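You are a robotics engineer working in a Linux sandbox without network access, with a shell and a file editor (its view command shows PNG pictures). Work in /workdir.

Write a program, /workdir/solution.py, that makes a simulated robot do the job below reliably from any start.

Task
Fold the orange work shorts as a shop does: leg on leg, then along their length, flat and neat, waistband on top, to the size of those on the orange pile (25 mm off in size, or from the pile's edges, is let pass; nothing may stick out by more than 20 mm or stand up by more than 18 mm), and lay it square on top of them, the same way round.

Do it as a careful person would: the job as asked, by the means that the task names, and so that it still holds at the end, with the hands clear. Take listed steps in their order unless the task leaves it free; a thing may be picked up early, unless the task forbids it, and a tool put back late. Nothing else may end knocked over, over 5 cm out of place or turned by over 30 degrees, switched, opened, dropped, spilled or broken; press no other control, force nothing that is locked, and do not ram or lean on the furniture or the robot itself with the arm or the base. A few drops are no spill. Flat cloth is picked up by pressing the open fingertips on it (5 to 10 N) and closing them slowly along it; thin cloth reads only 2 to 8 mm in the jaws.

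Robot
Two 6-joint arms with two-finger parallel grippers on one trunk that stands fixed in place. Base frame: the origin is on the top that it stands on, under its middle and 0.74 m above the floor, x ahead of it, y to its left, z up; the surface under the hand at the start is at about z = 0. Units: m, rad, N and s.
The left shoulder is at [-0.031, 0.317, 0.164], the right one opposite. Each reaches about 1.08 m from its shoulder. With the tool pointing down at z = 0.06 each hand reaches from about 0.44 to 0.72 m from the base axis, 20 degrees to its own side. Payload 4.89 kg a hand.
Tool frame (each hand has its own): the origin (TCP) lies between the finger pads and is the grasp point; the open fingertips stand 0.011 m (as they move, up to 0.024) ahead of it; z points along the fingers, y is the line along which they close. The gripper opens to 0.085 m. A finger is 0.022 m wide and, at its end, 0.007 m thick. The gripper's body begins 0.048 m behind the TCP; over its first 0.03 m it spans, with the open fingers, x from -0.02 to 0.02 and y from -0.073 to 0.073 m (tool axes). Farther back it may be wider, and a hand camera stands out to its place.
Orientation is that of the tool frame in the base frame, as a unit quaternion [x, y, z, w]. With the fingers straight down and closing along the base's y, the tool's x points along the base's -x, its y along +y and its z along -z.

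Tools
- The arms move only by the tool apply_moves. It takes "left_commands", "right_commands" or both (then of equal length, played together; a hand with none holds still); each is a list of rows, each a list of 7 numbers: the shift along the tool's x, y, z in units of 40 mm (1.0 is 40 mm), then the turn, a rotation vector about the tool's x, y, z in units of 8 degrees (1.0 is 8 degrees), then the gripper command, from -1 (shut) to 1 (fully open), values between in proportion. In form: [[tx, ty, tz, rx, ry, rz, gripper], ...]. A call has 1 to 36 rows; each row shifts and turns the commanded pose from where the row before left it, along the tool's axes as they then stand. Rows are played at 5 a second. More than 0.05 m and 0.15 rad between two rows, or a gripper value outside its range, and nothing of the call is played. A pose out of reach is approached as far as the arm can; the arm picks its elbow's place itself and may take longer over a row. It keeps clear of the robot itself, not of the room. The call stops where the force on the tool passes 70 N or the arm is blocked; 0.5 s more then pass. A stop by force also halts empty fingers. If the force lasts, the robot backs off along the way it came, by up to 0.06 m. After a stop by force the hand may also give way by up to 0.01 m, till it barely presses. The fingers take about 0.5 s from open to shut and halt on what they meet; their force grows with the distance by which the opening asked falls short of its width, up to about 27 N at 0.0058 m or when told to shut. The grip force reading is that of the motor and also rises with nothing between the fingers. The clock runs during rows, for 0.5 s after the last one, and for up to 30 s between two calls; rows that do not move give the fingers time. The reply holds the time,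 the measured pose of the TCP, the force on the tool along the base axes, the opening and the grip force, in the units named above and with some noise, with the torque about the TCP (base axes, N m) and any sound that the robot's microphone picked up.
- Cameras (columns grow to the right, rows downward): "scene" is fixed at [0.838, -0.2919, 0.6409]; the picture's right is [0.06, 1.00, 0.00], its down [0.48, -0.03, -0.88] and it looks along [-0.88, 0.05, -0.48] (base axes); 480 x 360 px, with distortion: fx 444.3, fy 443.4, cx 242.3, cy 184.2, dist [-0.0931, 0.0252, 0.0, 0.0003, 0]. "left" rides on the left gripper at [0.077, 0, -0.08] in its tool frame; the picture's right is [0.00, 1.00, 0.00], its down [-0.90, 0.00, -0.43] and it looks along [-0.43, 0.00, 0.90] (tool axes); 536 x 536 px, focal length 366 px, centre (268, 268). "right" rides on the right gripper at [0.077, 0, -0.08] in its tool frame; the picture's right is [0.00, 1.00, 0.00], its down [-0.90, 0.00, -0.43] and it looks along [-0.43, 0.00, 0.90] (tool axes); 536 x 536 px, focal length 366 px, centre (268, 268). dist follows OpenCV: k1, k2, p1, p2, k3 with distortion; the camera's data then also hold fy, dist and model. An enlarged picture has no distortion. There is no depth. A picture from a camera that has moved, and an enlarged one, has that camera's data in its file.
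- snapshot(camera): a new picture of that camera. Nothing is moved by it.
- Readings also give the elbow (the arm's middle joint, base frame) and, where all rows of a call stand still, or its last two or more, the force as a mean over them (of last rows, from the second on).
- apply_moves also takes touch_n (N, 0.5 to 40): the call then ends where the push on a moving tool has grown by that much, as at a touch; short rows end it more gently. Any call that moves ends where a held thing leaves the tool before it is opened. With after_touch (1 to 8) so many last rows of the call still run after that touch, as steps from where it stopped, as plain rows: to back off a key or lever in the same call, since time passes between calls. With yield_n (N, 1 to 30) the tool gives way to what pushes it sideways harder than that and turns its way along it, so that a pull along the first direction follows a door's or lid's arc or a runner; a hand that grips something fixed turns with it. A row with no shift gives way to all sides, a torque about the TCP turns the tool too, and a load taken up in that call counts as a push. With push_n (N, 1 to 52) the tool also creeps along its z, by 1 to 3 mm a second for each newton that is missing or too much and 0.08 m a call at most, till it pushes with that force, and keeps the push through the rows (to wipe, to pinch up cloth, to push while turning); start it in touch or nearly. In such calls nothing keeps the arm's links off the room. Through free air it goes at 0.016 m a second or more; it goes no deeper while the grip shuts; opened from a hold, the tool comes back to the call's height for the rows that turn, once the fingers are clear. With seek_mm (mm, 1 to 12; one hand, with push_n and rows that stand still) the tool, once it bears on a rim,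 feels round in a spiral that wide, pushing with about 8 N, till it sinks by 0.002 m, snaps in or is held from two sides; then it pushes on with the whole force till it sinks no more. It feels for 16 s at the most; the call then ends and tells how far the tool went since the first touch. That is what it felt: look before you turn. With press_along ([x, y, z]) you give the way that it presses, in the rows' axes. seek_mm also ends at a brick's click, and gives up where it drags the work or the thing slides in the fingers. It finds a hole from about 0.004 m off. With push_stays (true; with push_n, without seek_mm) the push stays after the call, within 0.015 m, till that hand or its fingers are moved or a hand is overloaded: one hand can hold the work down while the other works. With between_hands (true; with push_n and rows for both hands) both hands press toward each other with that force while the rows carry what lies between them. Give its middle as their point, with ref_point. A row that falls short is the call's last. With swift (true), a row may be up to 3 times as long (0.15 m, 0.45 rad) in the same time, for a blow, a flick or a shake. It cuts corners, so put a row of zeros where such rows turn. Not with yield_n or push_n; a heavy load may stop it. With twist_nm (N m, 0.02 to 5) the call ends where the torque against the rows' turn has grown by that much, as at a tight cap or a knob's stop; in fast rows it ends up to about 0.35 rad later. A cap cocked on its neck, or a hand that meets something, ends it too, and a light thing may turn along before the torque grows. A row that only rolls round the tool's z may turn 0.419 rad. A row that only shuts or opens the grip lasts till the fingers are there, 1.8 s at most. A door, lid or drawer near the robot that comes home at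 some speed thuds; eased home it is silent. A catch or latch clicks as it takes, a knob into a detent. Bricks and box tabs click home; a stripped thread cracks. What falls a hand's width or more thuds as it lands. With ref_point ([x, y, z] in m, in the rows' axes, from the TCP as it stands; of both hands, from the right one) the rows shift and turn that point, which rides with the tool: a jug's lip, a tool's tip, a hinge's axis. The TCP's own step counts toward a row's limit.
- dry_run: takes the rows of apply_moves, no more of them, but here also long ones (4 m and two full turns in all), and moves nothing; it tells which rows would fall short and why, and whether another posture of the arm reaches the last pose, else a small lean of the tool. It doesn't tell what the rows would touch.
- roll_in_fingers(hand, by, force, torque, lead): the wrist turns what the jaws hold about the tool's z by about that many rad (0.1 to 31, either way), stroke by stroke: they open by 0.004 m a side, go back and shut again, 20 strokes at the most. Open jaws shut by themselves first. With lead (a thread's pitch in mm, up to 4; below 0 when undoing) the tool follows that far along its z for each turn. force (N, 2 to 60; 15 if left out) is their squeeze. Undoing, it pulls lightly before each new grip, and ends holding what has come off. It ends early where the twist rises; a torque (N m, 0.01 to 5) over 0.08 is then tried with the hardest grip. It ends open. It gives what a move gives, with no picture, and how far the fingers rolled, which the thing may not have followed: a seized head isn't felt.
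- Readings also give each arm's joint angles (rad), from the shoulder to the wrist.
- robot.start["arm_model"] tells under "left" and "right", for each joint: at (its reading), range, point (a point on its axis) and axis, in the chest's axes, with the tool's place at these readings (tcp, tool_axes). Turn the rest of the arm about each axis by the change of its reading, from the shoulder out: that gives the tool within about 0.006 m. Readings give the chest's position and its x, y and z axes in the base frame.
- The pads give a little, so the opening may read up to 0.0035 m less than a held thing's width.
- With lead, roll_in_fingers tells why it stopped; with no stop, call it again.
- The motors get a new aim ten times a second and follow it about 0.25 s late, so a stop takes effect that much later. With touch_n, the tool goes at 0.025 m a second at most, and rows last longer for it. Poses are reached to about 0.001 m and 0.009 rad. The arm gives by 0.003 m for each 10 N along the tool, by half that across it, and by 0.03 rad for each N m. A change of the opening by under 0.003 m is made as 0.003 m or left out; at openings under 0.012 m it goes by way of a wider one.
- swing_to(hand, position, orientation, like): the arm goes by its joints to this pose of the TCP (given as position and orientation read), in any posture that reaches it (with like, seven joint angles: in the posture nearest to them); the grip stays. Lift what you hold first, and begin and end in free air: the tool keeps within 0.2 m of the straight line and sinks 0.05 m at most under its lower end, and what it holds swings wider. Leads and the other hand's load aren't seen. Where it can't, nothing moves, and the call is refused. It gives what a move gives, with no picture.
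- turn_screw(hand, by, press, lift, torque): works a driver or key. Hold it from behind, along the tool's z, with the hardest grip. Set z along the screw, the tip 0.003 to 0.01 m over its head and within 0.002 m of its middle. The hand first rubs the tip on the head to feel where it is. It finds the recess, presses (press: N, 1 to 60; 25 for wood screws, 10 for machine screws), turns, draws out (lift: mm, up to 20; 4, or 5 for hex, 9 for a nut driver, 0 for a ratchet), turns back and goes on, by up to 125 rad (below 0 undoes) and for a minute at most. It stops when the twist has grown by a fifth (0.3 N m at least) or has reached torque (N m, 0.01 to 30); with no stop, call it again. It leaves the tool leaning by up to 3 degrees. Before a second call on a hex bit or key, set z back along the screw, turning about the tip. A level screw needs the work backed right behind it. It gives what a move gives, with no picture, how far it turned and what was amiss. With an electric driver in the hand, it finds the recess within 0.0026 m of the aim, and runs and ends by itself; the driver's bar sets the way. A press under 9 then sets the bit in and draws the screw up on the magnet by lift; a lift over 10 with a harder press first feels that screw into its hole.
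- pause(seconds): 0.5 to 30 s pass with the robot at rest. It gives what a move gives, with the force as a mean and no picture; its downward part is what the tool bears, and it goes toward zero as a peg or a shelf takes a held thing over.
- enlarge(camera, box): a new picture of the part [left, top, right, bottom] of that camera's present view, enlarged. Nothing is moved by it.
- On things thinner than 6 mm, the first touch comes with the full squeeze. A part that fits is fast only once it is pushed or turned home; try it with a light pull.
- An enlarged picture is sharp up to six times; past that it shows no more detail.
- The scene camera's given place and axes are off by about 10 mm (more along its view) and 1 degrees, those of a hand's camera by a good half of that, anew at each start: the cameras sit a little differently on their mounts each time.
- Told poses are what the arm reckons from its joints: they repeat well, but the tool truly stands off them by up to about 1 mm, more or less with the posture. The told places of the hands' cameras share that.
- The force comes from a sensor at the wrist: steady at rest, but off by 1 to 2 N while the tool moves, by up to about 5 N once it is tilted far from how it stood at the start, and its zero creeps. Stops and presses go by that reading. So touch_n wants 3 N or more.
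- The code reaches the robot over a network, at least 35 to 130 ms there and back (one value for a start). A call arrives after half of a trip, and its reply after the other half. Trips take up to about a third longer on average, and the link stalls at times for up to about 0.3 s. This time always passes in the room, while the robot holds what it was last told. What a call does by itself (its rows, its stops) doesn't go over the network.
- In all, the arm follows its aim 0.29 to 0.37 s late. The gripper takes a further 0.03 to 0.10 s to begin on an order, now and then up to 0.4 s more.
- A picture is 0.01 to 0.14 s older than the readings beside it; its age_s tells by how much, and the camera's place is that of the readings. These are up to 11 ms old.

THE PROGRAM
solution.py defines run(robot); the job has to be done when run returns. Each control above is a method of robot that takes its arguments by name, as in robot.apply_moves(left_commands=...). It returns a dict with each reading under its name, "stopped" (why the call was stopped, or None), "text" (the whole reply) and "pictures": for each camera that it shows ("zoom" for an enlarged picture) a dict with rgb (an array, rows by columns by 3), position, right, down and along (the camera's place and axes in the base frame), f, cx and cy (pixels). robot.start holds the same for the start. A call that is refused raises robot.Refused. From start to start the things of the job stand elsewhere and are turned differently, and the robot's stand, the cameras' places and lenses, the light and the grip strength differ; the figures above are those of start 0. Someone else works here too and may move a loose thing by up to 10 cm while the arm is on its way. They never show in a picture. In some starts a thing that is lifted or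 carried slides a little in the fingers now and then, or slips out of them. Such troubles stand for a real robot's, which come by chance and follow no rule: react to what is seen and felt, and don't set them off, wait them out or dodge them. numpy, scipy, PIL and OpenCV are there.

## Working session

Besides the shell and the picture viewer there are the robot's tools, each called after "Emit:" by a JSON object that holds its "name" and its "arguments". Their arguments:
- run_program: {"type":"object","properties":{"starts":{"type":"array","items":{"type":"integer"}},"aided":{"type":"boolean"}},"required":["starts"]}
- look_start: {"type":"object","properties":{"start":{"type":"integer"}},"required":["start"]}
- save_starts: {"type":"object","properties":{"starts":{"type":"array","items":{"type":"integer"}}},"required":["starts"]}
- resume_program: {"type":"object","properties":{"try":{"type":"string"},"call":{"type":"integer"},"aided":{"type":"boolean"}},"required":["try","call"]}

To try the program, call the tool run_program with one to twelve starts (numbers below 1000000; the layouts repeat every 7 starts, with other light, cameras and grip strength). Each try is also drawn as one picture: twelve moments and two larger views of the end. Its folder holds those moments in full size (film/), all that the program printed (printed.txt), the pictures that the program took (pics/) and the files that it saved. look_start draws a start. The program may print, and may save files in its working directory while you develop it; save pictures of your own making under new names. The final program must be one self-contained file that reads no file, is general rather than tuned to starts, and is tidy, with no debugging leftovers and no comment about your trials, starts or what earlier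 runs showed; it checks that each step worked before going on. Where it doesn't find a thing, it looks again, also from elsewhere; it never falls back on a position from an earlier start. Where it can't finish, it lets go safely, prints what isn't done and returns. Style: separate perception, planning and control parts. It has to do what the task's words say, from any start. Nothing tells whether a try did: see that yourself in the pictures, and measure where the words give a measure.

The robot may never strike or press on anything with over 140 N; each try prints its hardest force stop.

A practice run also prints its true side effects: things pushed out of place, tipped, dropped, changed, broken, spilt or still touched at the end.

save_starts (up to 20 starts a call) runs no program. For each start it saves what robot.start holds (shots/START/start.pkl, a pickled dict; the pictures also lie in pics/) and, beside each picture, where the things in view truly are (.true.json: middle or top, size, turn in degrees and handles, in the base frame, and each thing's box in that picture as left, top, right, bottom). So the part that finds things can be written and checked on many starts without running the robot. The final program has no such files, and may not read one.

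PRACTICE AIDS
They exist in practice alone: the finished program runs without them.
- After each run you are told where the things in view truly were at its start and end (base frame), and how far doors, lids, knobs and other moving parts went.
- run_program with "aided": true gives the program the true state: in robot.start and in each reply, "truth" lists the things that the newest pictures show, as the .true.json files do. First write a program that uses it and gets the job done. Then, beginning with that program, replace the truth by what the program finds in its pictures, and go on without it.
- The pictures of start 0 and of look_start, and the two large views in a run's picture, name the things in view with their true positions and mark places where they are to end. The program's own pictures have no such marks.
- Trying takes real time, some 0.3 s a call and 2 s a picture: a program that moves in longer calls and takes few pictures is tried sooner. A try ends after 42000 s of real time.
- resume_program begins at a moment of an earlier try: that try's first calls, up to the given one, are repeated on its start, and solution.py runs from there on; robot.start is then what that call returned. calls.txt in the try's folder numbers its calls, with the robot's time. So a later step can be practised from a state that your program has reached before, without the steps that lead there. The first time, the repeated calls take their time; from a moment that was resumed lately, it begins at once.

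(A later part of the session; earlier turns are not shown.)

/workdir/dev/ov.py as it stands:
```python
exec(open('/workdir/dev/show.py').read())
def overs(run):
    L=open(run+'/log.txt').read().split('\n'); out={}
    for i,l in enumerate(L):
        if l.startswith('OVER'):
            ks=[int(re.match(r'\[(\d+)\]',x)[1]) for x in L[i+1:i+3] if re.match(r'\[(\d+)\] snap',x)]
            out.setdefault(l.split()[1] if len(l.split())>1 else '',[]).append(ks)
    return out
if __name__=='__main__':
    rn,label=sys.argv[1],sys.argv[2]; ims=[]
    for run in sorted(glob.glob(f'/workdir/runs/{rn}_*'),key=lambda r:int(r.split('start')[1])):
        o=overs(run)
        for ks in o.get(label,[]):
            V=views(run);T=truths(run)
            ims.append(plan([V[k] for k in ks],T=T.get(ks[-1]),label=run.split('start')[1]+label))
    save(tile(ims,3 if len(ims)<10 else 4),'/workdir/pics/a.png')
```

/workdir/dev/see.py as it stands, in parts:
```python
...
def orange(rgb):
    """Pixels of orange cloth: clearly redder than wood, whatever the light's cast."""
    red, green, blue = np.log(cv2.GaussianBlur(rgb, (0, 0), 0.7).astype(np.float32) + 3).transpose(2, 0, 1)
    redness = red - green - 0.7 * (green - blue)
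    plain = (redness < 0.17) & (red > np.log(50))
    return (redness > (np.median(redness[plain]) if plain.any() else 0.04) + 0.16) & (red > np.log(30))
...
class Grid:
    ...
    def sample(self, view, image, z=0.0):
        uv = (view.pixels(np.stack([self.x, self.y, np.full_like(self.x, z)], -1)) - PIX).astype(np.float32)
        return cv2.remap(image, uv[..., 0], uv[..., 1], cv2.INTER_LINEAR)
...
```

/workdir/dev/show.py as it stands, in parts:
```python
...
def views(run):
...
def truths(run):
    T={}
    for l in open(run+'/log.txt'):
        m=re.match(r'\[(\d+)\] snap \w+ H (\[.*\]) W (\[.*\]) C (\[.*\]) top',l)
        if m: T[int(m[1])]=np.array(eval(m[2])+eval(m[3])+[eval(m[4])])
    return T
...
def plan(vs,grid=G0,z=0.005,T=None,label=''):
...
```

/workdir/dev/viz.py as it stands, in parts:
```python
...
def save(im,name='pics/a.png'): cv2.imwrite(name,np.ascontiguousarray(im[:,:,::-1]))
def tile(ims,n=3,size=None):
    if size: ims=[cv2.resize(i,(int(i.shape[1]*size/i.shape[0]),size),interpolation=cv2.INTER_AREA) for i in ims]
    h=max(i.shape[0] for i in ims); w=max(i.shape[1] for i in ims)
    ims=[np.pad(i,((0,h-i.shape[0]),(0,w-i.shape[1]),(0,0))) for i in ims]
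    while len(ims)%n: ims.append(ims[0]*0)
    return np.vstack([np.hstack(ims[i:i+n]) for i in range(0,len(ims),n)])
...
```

View /workdir/pics/b.png

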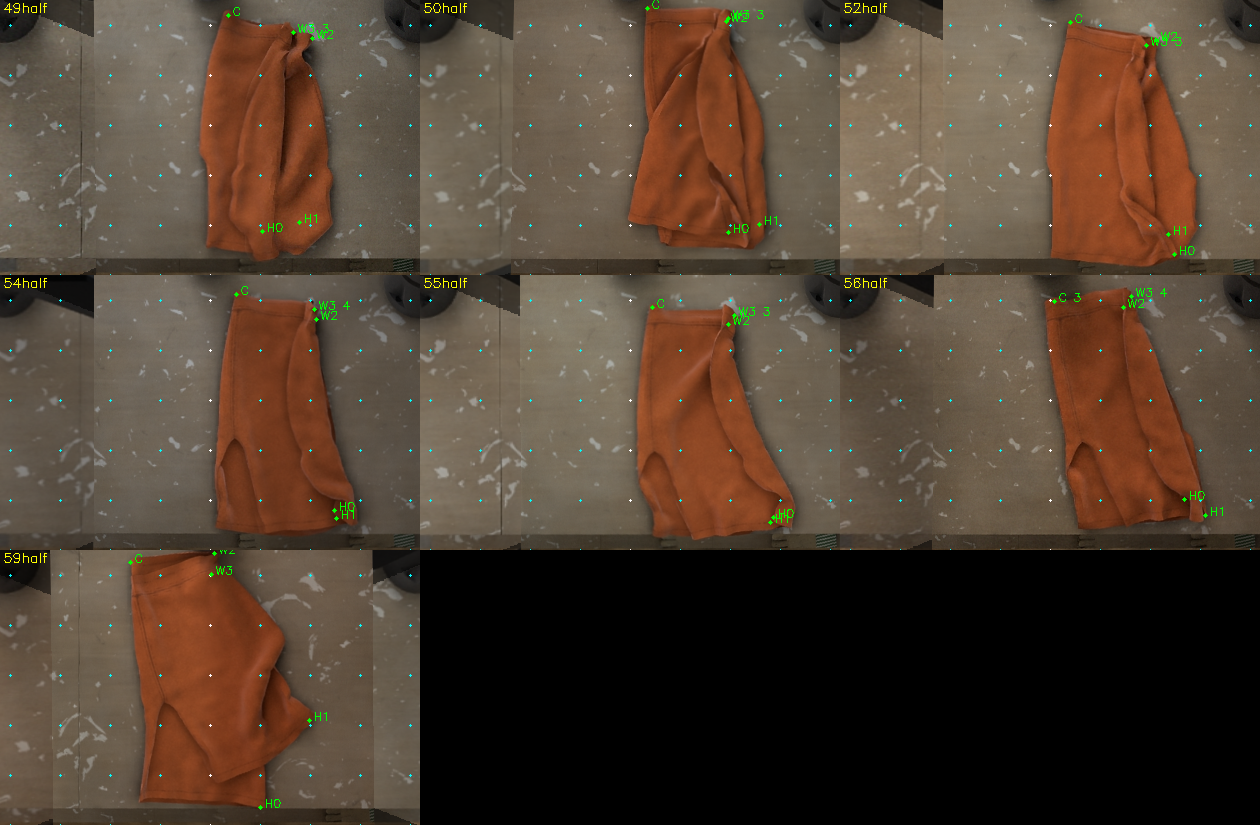

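View /workdir/pics/a.png

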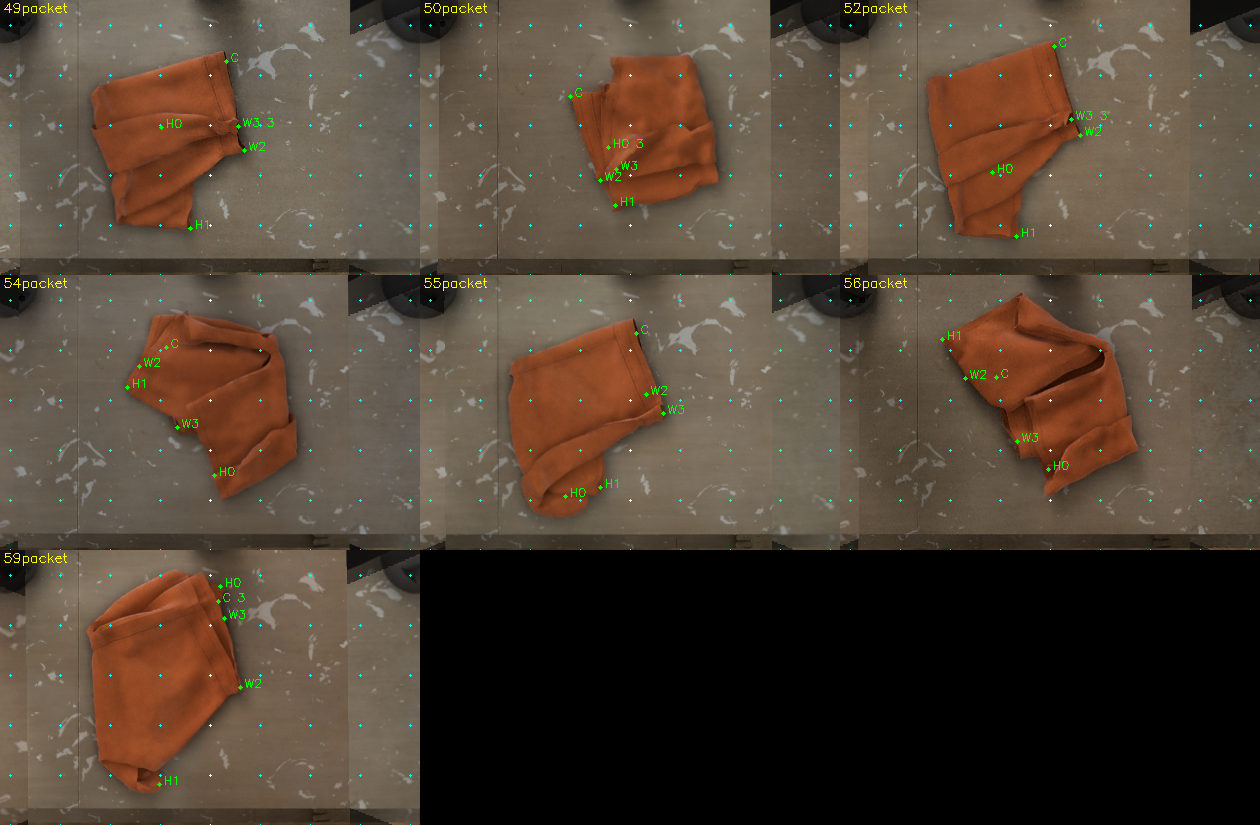

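```bash
cd /workdir; cat > /tmp/s.py <<'E'
exec(open('/workdir/dev/ov.py').read().split("if __name__")[0])
ims=[]
for s in (49,50,52,54,55,56,59):
    run=f'runs/013_start{s}'; V=views(run); T=truths(run); k=overs(run)['pile'][0][0]; kk=s%12
    ims.append(plan([V[k]],Grid(-0.13,0.47,-0.97,-0.42,0.0014),z=0.04,T=T[k],label=f'{s} variant {(kk+kk//4)%4}'))
save(tile(ims,4))
E
python3 /tmp/s.py; for s in 49 52 55; do echo == $s; sed -n '/^HALF/,$p' runs/013_start$s/log.txt | grep -v snap | cut -c1-170; done
```

```text
== 49
HALF dW [ 0.013  0.037 -0.006] dH [ 0.019 -0.074  0.003] CW 0.1526974132066421 size [0.301 0.48 ] band -0.015854479113126263 0.25516752910234297 top 0.038
[56] t=81.5 (14 rows 5.6s, real 82) | l [0.386 0.213 0.026] F[-1.2, 0.6, 4.3] g4.7 | r [0.352 0.006 0.029] F[-0.7, 0.4, 10.9] g8.0  
[57] t=85.1 (14 rows 3.6s, real 87) | l [0.408 0.11  0.352] F[-0.9, 0.3, -1.1] g4.7 | r [0.198 0.076 0.349] F[1.2, -0.1, -1.3] g7.6  
SCENE cross
[59] t=89.3 (16 rows 4.2s, real 83) | l [ 0.458 -0.184  0.099] F[-0.7, 0.1, 0.1] g60.4 | r [ 0.249 -0.22   0.098] F[0.0, -0.6, -0.3] g60.0  
[60] t=91.8 (8 rows 2.5s, real 7) | l [0.35  0.101 0.46 ] F[0.1, -0.4, 0.2] g85.1 | r [ 0.35  -0.199  0.461] F[0.4, 0.3, -0.2] g85.1  
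OVER packet
PACKET 0.3315996146775648 0.2981113425977524 top 0.046
[71] t=95.0 (4 rows 3.2s, real 4) | l [0.36  0.419 0.361] F[0.1, -0.2, -0.4] g85.1 | r [ 0.351 -0.199  0.461] F[-0.2, 0.0, 0.4] g85.1  
[72] t=99.9 (17 rows 4.9s, real 98) | l [0.36  0.42  0.361] F[0.2, -0.5, 0.5] g85.1 | r [ 0.338 -0.214  0.036] F[1.4, 0.0, 26.6] g11.2  
[73] t=105.7 (25 rows 5.8s, real 164) | l [0.36  0.42  0.361] F[0.1, -0.5, 0.4] g85.1 | r [ 0.22  -0.667  0.207] F[0.6, -0.2, -1.6] g8.0  
SCENE carry
[76] t=109.4 (13 rows 3.7s, real 95) | l [0.36  0.42  0.361] F[-0.1, -0.7, 0.3] g85.1 | r [ 0.09  -0.681  0.132] F[-0.1, -0.4, 0.0] g60.4  
[77] t=111.4 (6 rows 2.0s, real 7) | l [0.36  0.42  0.361] F[0.1, -0.6, 0.5] g85.1 | r [ 0.201 -0.62   0.48 ] F[0.1, -0.1, -0.2] g85.1  
OVER pile
SCENE end
END {'name': 'orange work shorts', 'centre': [0.199, -0.68, 0.045], 'corners': [[0.367, -0.745, 0.013], [0.361, -0.554, 0.017], [0.083, -0.595, 0.044], [0.096, -0.831, 0.
== 52
HALF dW [-0.008  0.018 -0.01 ] dH [0.041 0.011 0.018] CW 0.1658945448168806 size [0.332 0.47 ] band -0.0028917139246460613 0.3055376327622511 top 0.041
[70] t=82.5 (14 rows 4.8s, real 62) | l [0.413 0.263 0.029] F[-1.0, 0.4, 9.8] g5.6 | r [0.369 0.018 0.028] F[-1.5, 0.9, 10.7] g6.8  
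[71] t=86.0 (14 rows 3.5s, real 94) | l [0.424 0.114 0.35 ] F[-1.0, 0.0, -1.3] g4.0 | r [0.181 0.072 0.349] F[1.1, 0.1, -1.9] g6.4  
SCENE cross
[73] t=90.0 (16 rows 4.0s, real 84) | l [ 0.478 -0.181  0.1  ] F[0.2, -0.3, -0.7] g60.4 | r [ 0.232 -0.224  0.101] F[0.3, -0.4, -0.6] g60.4  
[74] t=92.3 (8 rows 2.3s, real 6) | l [0.351 0.101 0.461] F[0.4, -0.6, 0.1] g85.2 | r [ 0.35  -0.198  0.46 ] F[-0.3, 0.1, -0.6] g85.2  
OVER packet
PACKET 0.3708777621720744 0.2944004368376611 top 0.046
[85] t=95.1 (4 rows 2.8s, real 4) | l [0.359 0.42  0.361] F[0.0, -0.7, -0.4] g85.2 | r [ 0.351 -0.198  0.461] F[0.2, 0.0, -1.1] g85.2  
[86] t=99.2 (17 rows 4.1s, real 58) | l [0.359 0.42  0.361] F[-0.1, -0.4, 0.0] g85.2 | r [ 0.311 -0.226  0.032] F[-1.8, -4.4, 18.9] g10.8  
[87] t=105.5 (28 rows 6.3s, real 165) | l [0.359 0.42  0.361] F[-0.2, -0.3, 0.0] g85.2 | r [ 0.224 -0.703  0.208] F[0.6, 0.0, -2.1] g6.8  
SCENE carry
[90] t=109.5 (15 rows 4.0s, real 97) | l [0.359 0.42  0.361] F[0.1, -0.4, 0.0] g85.2 | r [-0.001 -0.664  0.13 ] F[0.6, -0.2, -0.9] g60.0  
[91] t=111.6 (7 rows 2.1s, real 9) | l [0.358 0.42  0.361] F[-0.3, -0.4, -0.3] g85.2 | r [ 0.201 -0.62   0.48 ] F[-0.4, 0.5, -0.9] g85.2  
OVER pile
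SCENE end
END {'name': 'orange work shorts', 'centre': [0.089, -0.708, 0.049], 'corners': [[0.273, -0.624, 0.049], [-0.005, -0.575, 0.039], [-0.035, -0.754, 0.054], [0.235, -0.807,
== 55
HALF dW [ 0.02  -0.014 -0.017] dH [-0.01   0.005  0.012] CW 0.15897798589741918 size [0.338 0.466] band -0.00844513008316179 0.2617432800233472 top 0.039
[65] t=86.2 (14 rows 5.4s, real 83) | l [0.407 0.249 0.03 ] F[1.8, -0.4, 15.3] g8.4 | r [0.388 0.042 0.029] F[-1.1, 1.3, 9.8] g8.0  
[66] t=89.8 (14 rows 3.6s, real 100) | l [0.407 0.109 0.348] F[-2.6, -1.0, -0.4] g7.6 | r [0.199 0.075 0.35 ] F[4.3, 0.5, -1.9] g6.5  
SCENE cross
[68] t=93.9 (16 rows 4.1s, real 96) | l [ 0.461 -0.183  0.099] F[1.2, 0.1, 0.2] g60.0 | r [ 0.251 -0.221  0.099] F[0.5, 0.0, -0.8] g60.0  
[69] t=96.3 (8 rows 2.4s, real 7) | l [0.35  0.1   0.461] F[0.7, -0.6, 0.3] g85.1 | r [ 0.35  -0.199  0.462] F[0.6, -0.1, -0.3] g85.1  
OVER packet
PACKET 0.36092033049337124 0.3126929810443769 top 0.049
[80] t=99.0 (4 rows 2.7s, real 4) | l [0.359 0.42  0.361] F[1.6, 0.0, 0.1] g85.1 | r [ 0.35  -0.199  0.462] F[0.5, 0.1, -0.7] g85.1  
[81] t=103.1 (17 rows 4.1s, real 66) | l [0.358 0.42  0.361] F[1.5, 0.1, 0.0] g85.1 | r [ 0.321 -0.231  0.031] F[-0.9, -1.3, 18.5] g7.2  
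[82] t=108.9 (25 rows 5.8s, real 150) | l [0.358 0.42  0.361] F[1.5, 0.0, 0.0] g85.1 | r [ 0.172 -0.658  0.14 ] F[0.8, -1.3, -2.0] g6.5  
SCENE carry
[85] t=112.7 (14 rows 3.8s, real 83) | l [0.358 0.42  0.361] F[1.4, -0.1, 0.0] g85.1 | r [-0.039 -0.664  0.131] F[-0.9, -0.8, -0.6] g60.4  
[86] t=114.9 (7 rows 2.2s, real 7) | l [0.358 0.42  0.361] F[0.8, -0.6, 0.4] g85.1 | r [ 0.199 -0.621  0.482] F[0.0, 0.3, -0.6] g85.1  
OVER pile
SCENE end
END {'name': 'orange work shorts', 'centre': [0.074, -0.685, 0.046], 'corners': [[0.232, -0.733, 0.046], [0.224, -0.54, 0.043], [-0.051, -0.599, 0.044], [0.02, -0.854, 0.
```

View /workdir/pics/a.png

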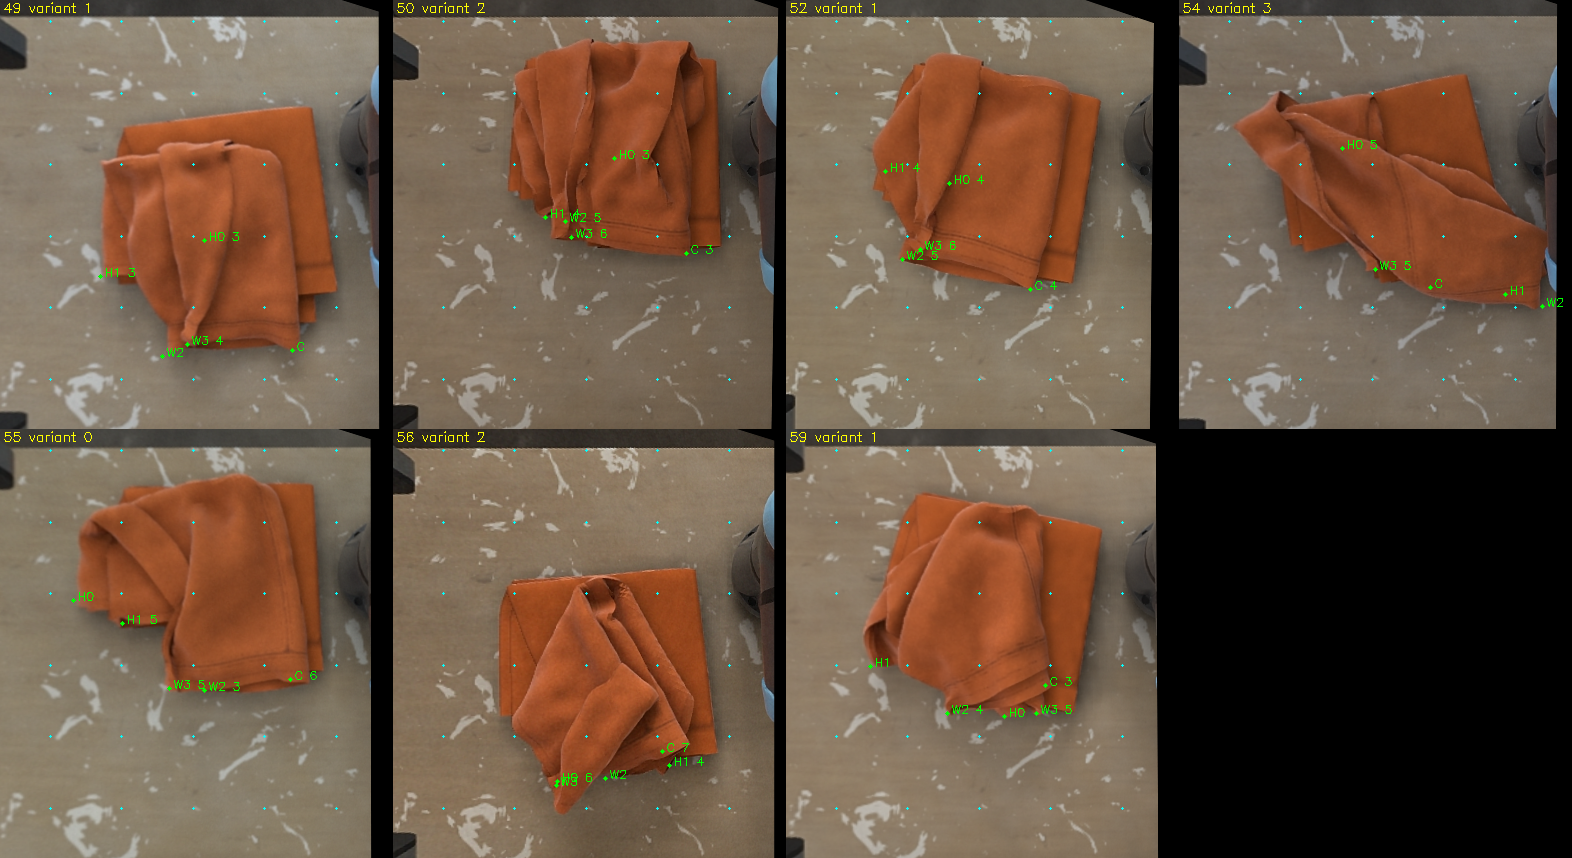

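View /workdir/runs/013_start55/film.png

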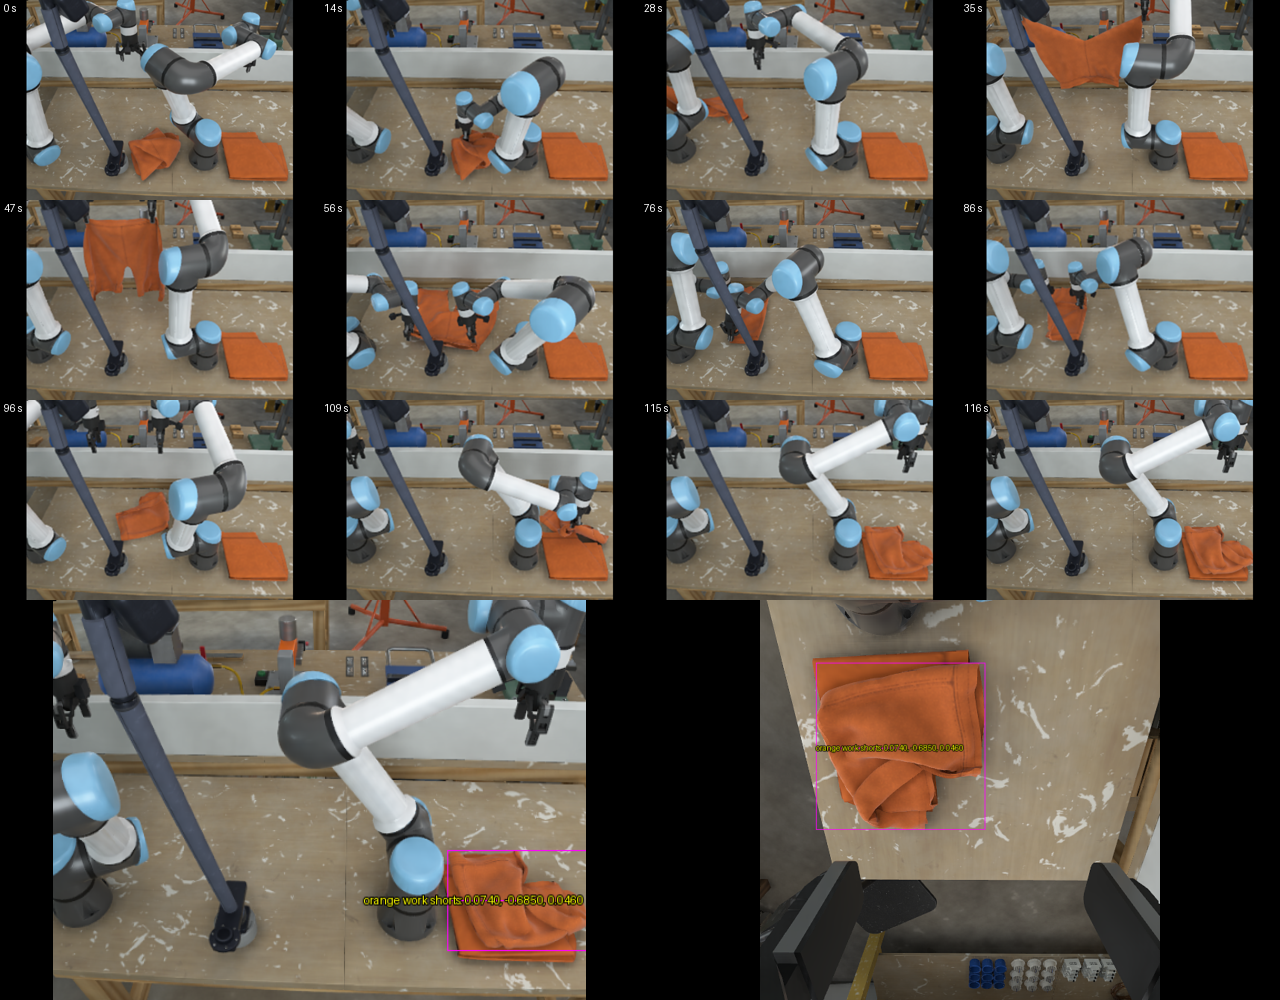

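```bash
cd /workdir; for s in 49 50 52 53 54 55 56 58 59; do echo == $s; sed -n '/^WAIST/,/^OVER flat/p' runs/013_start$s/log.txt | grep -E 'snap scene|2[0-9] rows|1[0-9] rows' | cut -c1-200; done; cat > /tmp/s.py <<'E'
exec(open('/workdir/dev/ov.py').read().split("if __name__")[0])
ims=[]
for s in (49,50,52,55,59):
    run=f'runs/013_start{s}'; V=views(run); k=overs(run)['pile'][0][0]; g=Grid(-0.13,0.47,-0.97,-0.42,0.0018)
    a=plan([V[4]],g,z=0.032); b=plan([V[k]],g,z=0.032,label=str(s))
    m=(g.sample(V[4],orange(V[4].rgb).astype(np.uint8)*255,0.032)>127).astype(np.uint8)
    cv2.drawContours(b,cv2.findContours(m,cv2.RETR_EXTERNAL,cv2.CHAIN_APPROX_NONE)[0],-1,(0,255,0),1); ims.append(b)
save(tile(ims,5))
E
python3 /tmp/s.py
```

```text
== 49
[24] t=45.6 (15 rows 4.1s, real 73) | l [0.466 0.154 0.027] F[-2.0, 0.5, 9.5] g8.4 | r [ 0.463 -0.161  0.027] F[-1.4, -0.5, 8.5] g4.0  
[28] snap scene H [[0.428, -0.214, 0.077], [0.447, 0.158, 0.058]] W [[0.463, 0.179, 0.535], [0.45, -0.181, 0.545]] C [0.457, 0.007, 0.538] top 0.553
[29] t=59.3 (21 rows 6.3s, real 109) | l [0.112 0.149 0.101] F[-0.2, -0.4, -0.2] g44.8 | r [ 0.116 -0.172  0.099] F[-0.2, -0.6, 0.4] g44.8  
== 50
[24] t=44.2 (15 rows 4.0s, real 68) | l [0.448 0.157 0.027] F[-1.2, -0.4, 9.2] g7.2 | r [ 0.448 -0.148  0.028] F[-2.5, 1.3, 8.3] g8.5  
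[28] snap scene H [[0.428, -0.185, 0.073], [0.457, 0.193, 0.064]] W [[0.455, 0.181, 0.537], [0.459, -0.176, 0.537]] C [0.457, 0.003, 0.534] top 0.55
[29] t=56.0 (21 rows 5.3s, real 110) | l [0.113 0.148 0.1  ] F[0.3, 0.0, -0.4] g45.5 | r [ 0.113 -0.168  0.101] F[0.7, 0.5, -0.6] g44.8  
== 52
[24] t=42.3 (14 rows 3.8s, real 59) | l [0.439 0.126 0.027] F[-1.9, 0.4, 10.1] g8.4 | r [ 0.421 -0.195  0.027] F[-1.0, 0.6, 9.4] g3.6  
[28] snap scene H [[0.439, -0.238, 0.077], [0.443, 0.178, 0.056]] W [[0.467, 0.18, 0.534], [0.46, -0.187, 0.536]] C [0.459, 0.003, 0.539] top 0.553
[29] t=53.9 (21 rows 5.2s, real 125) | l [0.113 0.151 0.1  ] F[0.0, 0.2, -0.5] g45.6 | r [ 0.112 -0.17   0.101] F[0.0, 0.4, -1.4] g45.2  
== 53
[24] t=42.5 (15 rows 3.8s, real 68) | l [0.46  0.152 0.026] F[-2.3, -0.2, 8.4] g3.6 | r [ 0.462 -0.134  0.027] F[-0.7, -0.8, 8.0] g3.1  
[28] snap scene H [[0.466, -0.18, 0.074], [0.461, 0.225, 0.068]] W [[0.467, 0.172, 0.548], [0.473, -0.178, 0.542]] C [0.46, -0.015, 0.541] top 0.555
[29] t=55.6 (21 rows 6.0s, real 112) | l [0.113 0.134 0.1  ] F[-0.3, -0.6, -1.0] g45.6 | r [ 0.112 -0.155  0.1  ] F[-0.6, 0.2, 0.0] g44.8  
== 54
[24] t=41.8 (15 rows 3.7s, real 61) | l [0.466 0.118 0.027] F[-1.9, 0.9, 8.8] g8.3 | r [ 0.439 -0.199  0.027] F[-3.2, -0.6, 10.0] g3.8  
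[28] snap scene H [[0.436, -0.225, 0.078], [0.444, 0.209, 0.053]] W [[0.46, 0.184, 0.539], [0.456, -0.181, 0.546]] C [0.456, 0.002, 0.539] top 0.555
[29] t=53.2 (21 rows 5.1s, real 159) | l [0.114 0.151 0.1  ] F[0.5, 0.2, -0.5] g45.4 | r [ 0.111 -0.174  0.102] F[-0.7, 0.4, -0.5] g45.1  
== 55
[24] t=44.6 (15 rows 4.0s, real 61) | l [0.453 0.156 0.026] F[-1.4, 0.2, 8.2] g8.0 | r [ 0.452 -0.162  0.027] F[-1.8, -1.2, 8.4] g3.6  
[28] snap scene H [[0.451, -0.186, 0.071], [0.436, 0.186, 0.07]] W [[0.462, 0.18, 0.539], [0.461, -0.183, 0.544]] C [0.465, -0.004, 0.538] top 0.555
[29] t=56.4 (21 rows 5.3s, real 112) | l [0.11  0.15  0.102] F[0.9, -0.4, 0.1] g45.2 | r [ 0.115 -0.169  0.099] F[-0.4, 0.2, -0.3] g44.8  
== 56
[24] t=41.7 (15 rows 3.8s, real 56) | l [0.456 0.155 0.027] F[-2.0, -0.4, 8.7] g4.1 | r [ 0.465 -0.163  0.027] F[-2.6, 0.3, 8.8] g9.5  
[28] snap scene H [[0.455, -0.174, 0.066], [0.45, 0.232, 0.074]] W [[0.456, 0.191, 0.537], [0.458, -0.189, 0.536]] C [0.458, -0.004, 0.539] top 0.552
[29] t=53.2 (21 rows 5.2s, real 134) | l [0.114 0.155 0.099] F[-0.1, -0.3, -0.3] g45.2 | r [ 0.112 -0.176  0.101] F[0.0, 0.4, -0.3] g45.6  
== 58
[24] t=43.6 (15 rows 4.5s, real 82) | l [0.45  0.163 0.027] F[-3.1, 0.5, 12.5] g7.9 | r [ 0.451 -0.123  0.027] F[0.4, -0.2, 8.1] g5.3  
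[28] snap scene H [[0.46, -0.173, 0.066], [0.455, 0.206, 0.064]] W [[0.454, 0.168, 0.544], [0.473, -0.19, 0.545]] C [0.457, -0.016, 0.538] top 0.554
[29] t=55.1 (21 rows 5.2s, real 125) | l [0.114 0.135 0.1  ] F[-0.2, 0.4, 0.7] g45.2 | r [ 0.111 -0.157  0.101] F[-0.4, -1.3, -0.3] g44.9  
== 59
[24] t=43.3 (14 rows 3.7s, real 69) | l [0.433 0.121 0.027] F[-0.8, -1.1, 7.3] g3.1 | r [ 0.391 -0.199  0.028] F[0.1, 1.8, 4.9] g3.5  
[28] snap scene H [[0.471, -0.263, 0.076], [0.451, 0.201, 0.07]] W [[0.46, 0.181, 0.534], [0.459, -0.183, 0.545]] C [0.459, 0.001, 0.536] top 0.553
[29] t=54.7 (21 rows 5.2s, real 110) | l [0.114 0.152 0.099] F[0.4, -0.9, -0.5] g45.2 | r [ 0.113 -0.171  0.101] F[-0.3, 0.0, 1.0] g44.9  
```

View /workdir/pics/a.png

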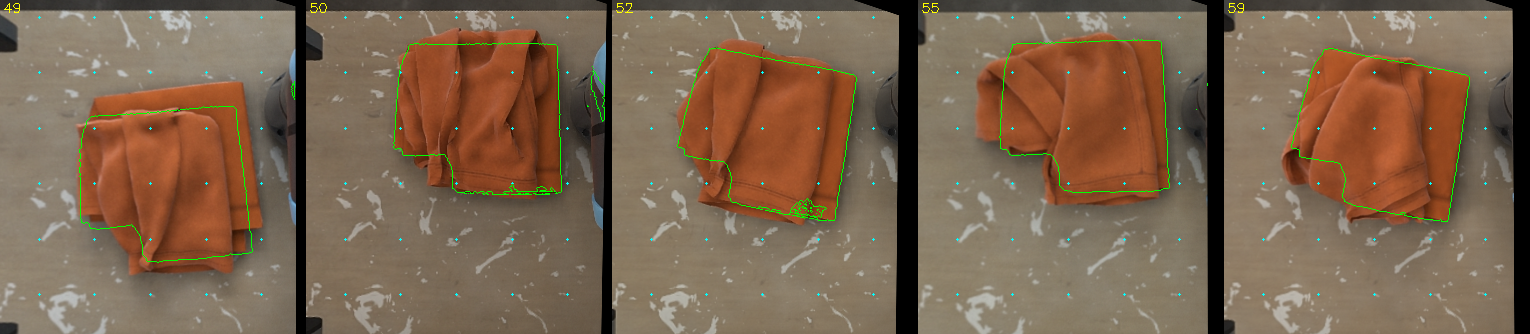

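```bash
cd /workdir; ls; ls dev runs; cat dev/head.py dev/dbg.py dev/move.py
```

```text
dev
errors.pkl
pics
runs
shots
solution.py
start0
dev:
dbg.py
e1.py
e2.py
e3.py
e4.py
e5.py
e6.py
e7.py
e8.py
fake.py
fake2.py
head.py
job.py
kin.py
lib.py
move.py
old
ov.py
p1.py
see.py
sheet.py
show.py
t8.py
viz.py

runs:
002_start1
003_start0
004_start0
005_start0
005_start1
005_start2
005_start3
006_start12
006_start13
006_start14
006_start16
006_start17
006_start18
006_start19
006_start20
006_start21
006_start22
006_start23
007_start0
008_start2
009_start0
009_start1
009_start2
009_start3
009_start4
009_start5
009_start6
010_start24
010_start25
010_start26
010_start27
010_start28
010_start30
010_start31
010_start32
010_start33
010_start34
010_start35
011_start36
011_start37
011_start38
011_start39
011_start40
011_start41
011_start42
011_start43
011_start44
011_start45
011_start46
011_start47
012_start0
013_start48
013_start49
013_start50
013_start51
013_start52
013_start53
013_start54
013_start55
013_start56
013_start58
013_start59
import cv2
import numpy as np
from scipy import ndimage
from scipy.optimize import least_squares
from scipy.spatial.transform import Rotation as Rot

HANDS = ('left', 'right')
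SIDE = {'left': 1, 'right': -1}
OTHER = {'left': 'right', 'right': 'left'}
OPEN = 0.085


def unit(vector):
    vector = np.asarray(vector, float)
    return vector / max(np.linalg.norm(vector), 1e-9)


def bearing(vector):
    return float(np.degrees(np.arctan2(vector[1], vector[0])))


def heading(degrees):
    return np.array([np.cos(np.radians(degrees)), np.sin(np.radians(degrees))])


def wrap(degrees, period=360):
    return (degrees + period / 2) % period - period / 2

import os, re, time, pickle, builtins
_LOG = open('log.txt', 'a') if os.path.basename(os.getcwd()) != 'workdir' else None
np.set_printoptions(precision=3, suppress=True, linewidth=220)
def log(*a): builtins.print(*a, file=_LOG, flush=True)
def start_no():
    m = re.search(r'start(\d+)', os.getcwd()); return int(m.group(1)) if m else int(os.environ.get('ST', 0))
class Spy:
    """logs every call"""
    def __init__(s, robot):
        s._r = robot; s.start = robot.start; s.Refused = robot.Refused; s.n = 0; s.truth = None; s.pile = None; s.t = robot.start['time']; s.keep(robot.start)
    def keep(s, r):
        for t in r.get('truth') or []:
            if t['name'] == 'orange work shorts': s.truth = t
            if t['name'] == 'folded orange shorts' and t['centre'][2] > 0.02: s.pile = t
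    def corners(s): return np.array(s.truth['own_corners'])
    def __getattr__(s, name):
        f = getattr(s._r, name)
        def call(**kw):
            t = time.time(); r = f(**kw); s.n += 1; s.keep(r)
            if name == 'apply_moves':
                n = len(kw.get('left_commands') or kw.get('right_commands'))
                notes = [l for l in r.get('text', '').split('\n') if 'short' in l and 'orange' not in l or 'hardest' in l or 'sound' in l]
                log(f"[{s.n}] t={r['time']:.1f} ({n} rows {r['time']-s.t:.1f}s, real {time.time()-t:.0f})", *(f"| {h[0]} {np.array(r[h+'_position'])} F{r[h+'_force']} g{r[h+'_finger_gap']*1000:.1f}" for h in HANDS), (r['stopped'] or '')[:70], ' '.join(notes)[:200])
            elif name == 'snapshot':
                T = s.truth
                log(f"[{s.n}] snap {kw['camera']}", *(('H', T['own_corners'][:2], 'W', T['own_corners'][2:], 'C', T['neck'], 'top', T['top_z']) if T else ()))
            s.t = r.get('time', s.t)
            return r
        return call

def tip_length(gap):
    """How far the fingertips stand ahead of the TCP at this opening."""
    return 0.024 - 0.0571 * (1 - np.sqrt(1 - (gap / 2 / 0.0571 - 0.109) ** 2))


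def tool_axes(yaw, lean=(0, 0)):
    """Fingers down, camera looking toward the bearing `yaw`; `lean` swings the fingers toward +x, +y (degrees)."""
    upright = Rot.from_euler('z', yaw, degrees=True).as_matrix() @ np.diag([-1.0, 1.0, -1.0])
    return Rot.from_rotvec([lean[1], -lean[0], 0], degrees=True).as_matrix() @ upright


def tip_offset(axes, gap):
    """From the TCP to the middle between the fingertips, at the height of their lowest edge."""
    return tip_length(gap) * axes[:, 2] - [0, 0, 0.011 * abs(axes[2, 0]) + gap / 2 * abs(axes[2, 1])]


def pose(xy=None, z=None, yaw=None, lean=None, gap=None):
    """A waypoint of the fingertips [x, y, z, yaw, lean x, lean y, gap]; what is left out stays as it was."""
    parts = zip((xy, z, yaw, lean, gap), (2, 1, 1, 2, 1))
    return np.concatenate([np.full(n, np.nan) if part is None else np.ravel(part)[:n] for part, n in parts]).astype(float)


class Arms:
    """Turns waypoints into rows of apply_moves and keeps the latest readings."""

    def __init__(self, robot):
        self.robot, self.reading = robot, robot.start
        self.aim = {}
        for hand in HANDS:
            gap = self.gap(hand)
            self.read_aim(hand, gap if gap > 0.02 else 0.0)

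    def position(self, hand):
        return np.array(self.reading[hand + '_position'], float)

    def axes(self, hand):
        return Rot.from_quat(self.reading[hand + '_orientation']).as_matrix()

    def gap(self, hand):
        return float(self.reading[hand + '_finger_gap'])

    def force(self, hand):
        return np.array(self.reading[hand + '_force'], float)

    def read_aim(self, hand, gap):
        axes, joints = self.axes(hand), self.reading[hand + '_joint angles']
        along = axes[:, 2]
        lean = unit(along[:2]) * np.degrees(np.arccos(np.clip(-along[2], -1, 1)))
        yaw = bearing(-(tool_axes(0, lean) @ np.diag([-1.0, 1.0, -1.0])).T @ axes[:, 0])
        by_joints = SIDE[hand] * np.degrees(joints[-1] - joints[0])
        tip = self.position(hand) + tip_offset(axes, gap)
        self.aim[hand] = pose(tip, tip[2], by_joints + wrap(yaw - by_joints), lean, gap)

    def fill(self, hand, waypoints):
        filled = [self.aim[hand]]
        for waypoint in np.atleast_2d(waypoints):
            filled.append(np.where(np.isnan(waypoint), filled[-1], waypoint))
        return np.array(filled)

    def move(self, paths, speed=0.45, ease=1, then=None, **options):
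        """Both hands pass through their waypoints together, at up to `speed` m/s; the rows `then` follow."""
        paths = {hand: self.fill(hand, path) for hand, path in paths.items()}
        stride = speed / 5
        cost = 1e-3
        for path in paths.values():
            steps = np.diff(path, axis=0)
            cost = np.maximum(cost, np.linalg.norm(steps[:, :3], axis=1) / stride)
            cost = np.maximum(cost, np.linalg.norm(steps[:, 3:6], axis=1) / min(200 * stride, 22))
        marks = np.r_[0, np.cumsum(cost)]
        count = 0
        pace = np.zeros(0)
        while pace.sum() < marks[-1]:
            count += 1
            pace = np.minimum(1, np.minimum(np.arange(1, count + 1), np.arange(count, 0, -1)) / (ease + 1))
        moments = np.cumsum(pace) * marks[-1] / pace.sum()
        then = then or {}
        still = [pose()] * max(map(len, then.values()), default=0)
        return self.play({hand: [*np.stack([np.interp(moments, marks, column) for column in path.T], 1),
                                 *then.get(hand, still)] for hand, path in paths.items()}, **options)

    def play(self, paths, **options):
        """One row for each waypoint. Returns why the robot stopped, or None."""
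        paths = {hand: self.fill(hand, path)[1:] for hand, path in paths.items()}
        for first in range(0, len(next(iter(paths.values()))), 36):
            parts = {hand: path[first:first + 36] for hand, path in paths.items()}
            rows = {hand + '_commands': self.rows(hand, part) for hand, part in parts.items()}
            every = np.concatenate(list(rows.values()))
            if np.linalg.norm(every[:, :3], axis=1).max() > 1.24 or np.linalg.norm(every[:, 3:6], axis=1).max() > 1.07:
                options['swift'] = True
            self.reading = self.robot.apply_moves(**rows, **options)
            for hand, part in parts.items():
                self.aim[hand] = part[-1]
                tip = self.position(hand) + tip_offset(self.axes(hand), part[-1, 6])
                if self.reading['stopped'] or np.linalg.norm(tip - part[-1, :3]) > 0.01:
                    self.read_aim(hand, part[-1, 6])
            if self.reading['stopped']:
                return self.reading['stopped']
        return None

    def rows(self, hand, waypoints):
        place, axes = self.position(hand), self.axes(hand)
        rows = []
        for waypoint in waypoints:
            goal = tool_axes(waypoint[3], waypoint[4:6])
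            turn = Rot.from_matrix(axes.T @ goal).as_rotvec(degrees=True)
            grip = np.clip(2 * waypoint[6] / OPEN - 1, -1, 1)
            tcp = waypoint[:3] - tip_offset(goal, waypoint[6])
            rows.append([*(axes.T @ (tcp - place) / 0.04).tolist(), *(turn / 8).tolist(), float(grip)])
            place, axes = tcp, goal
        return rows
```

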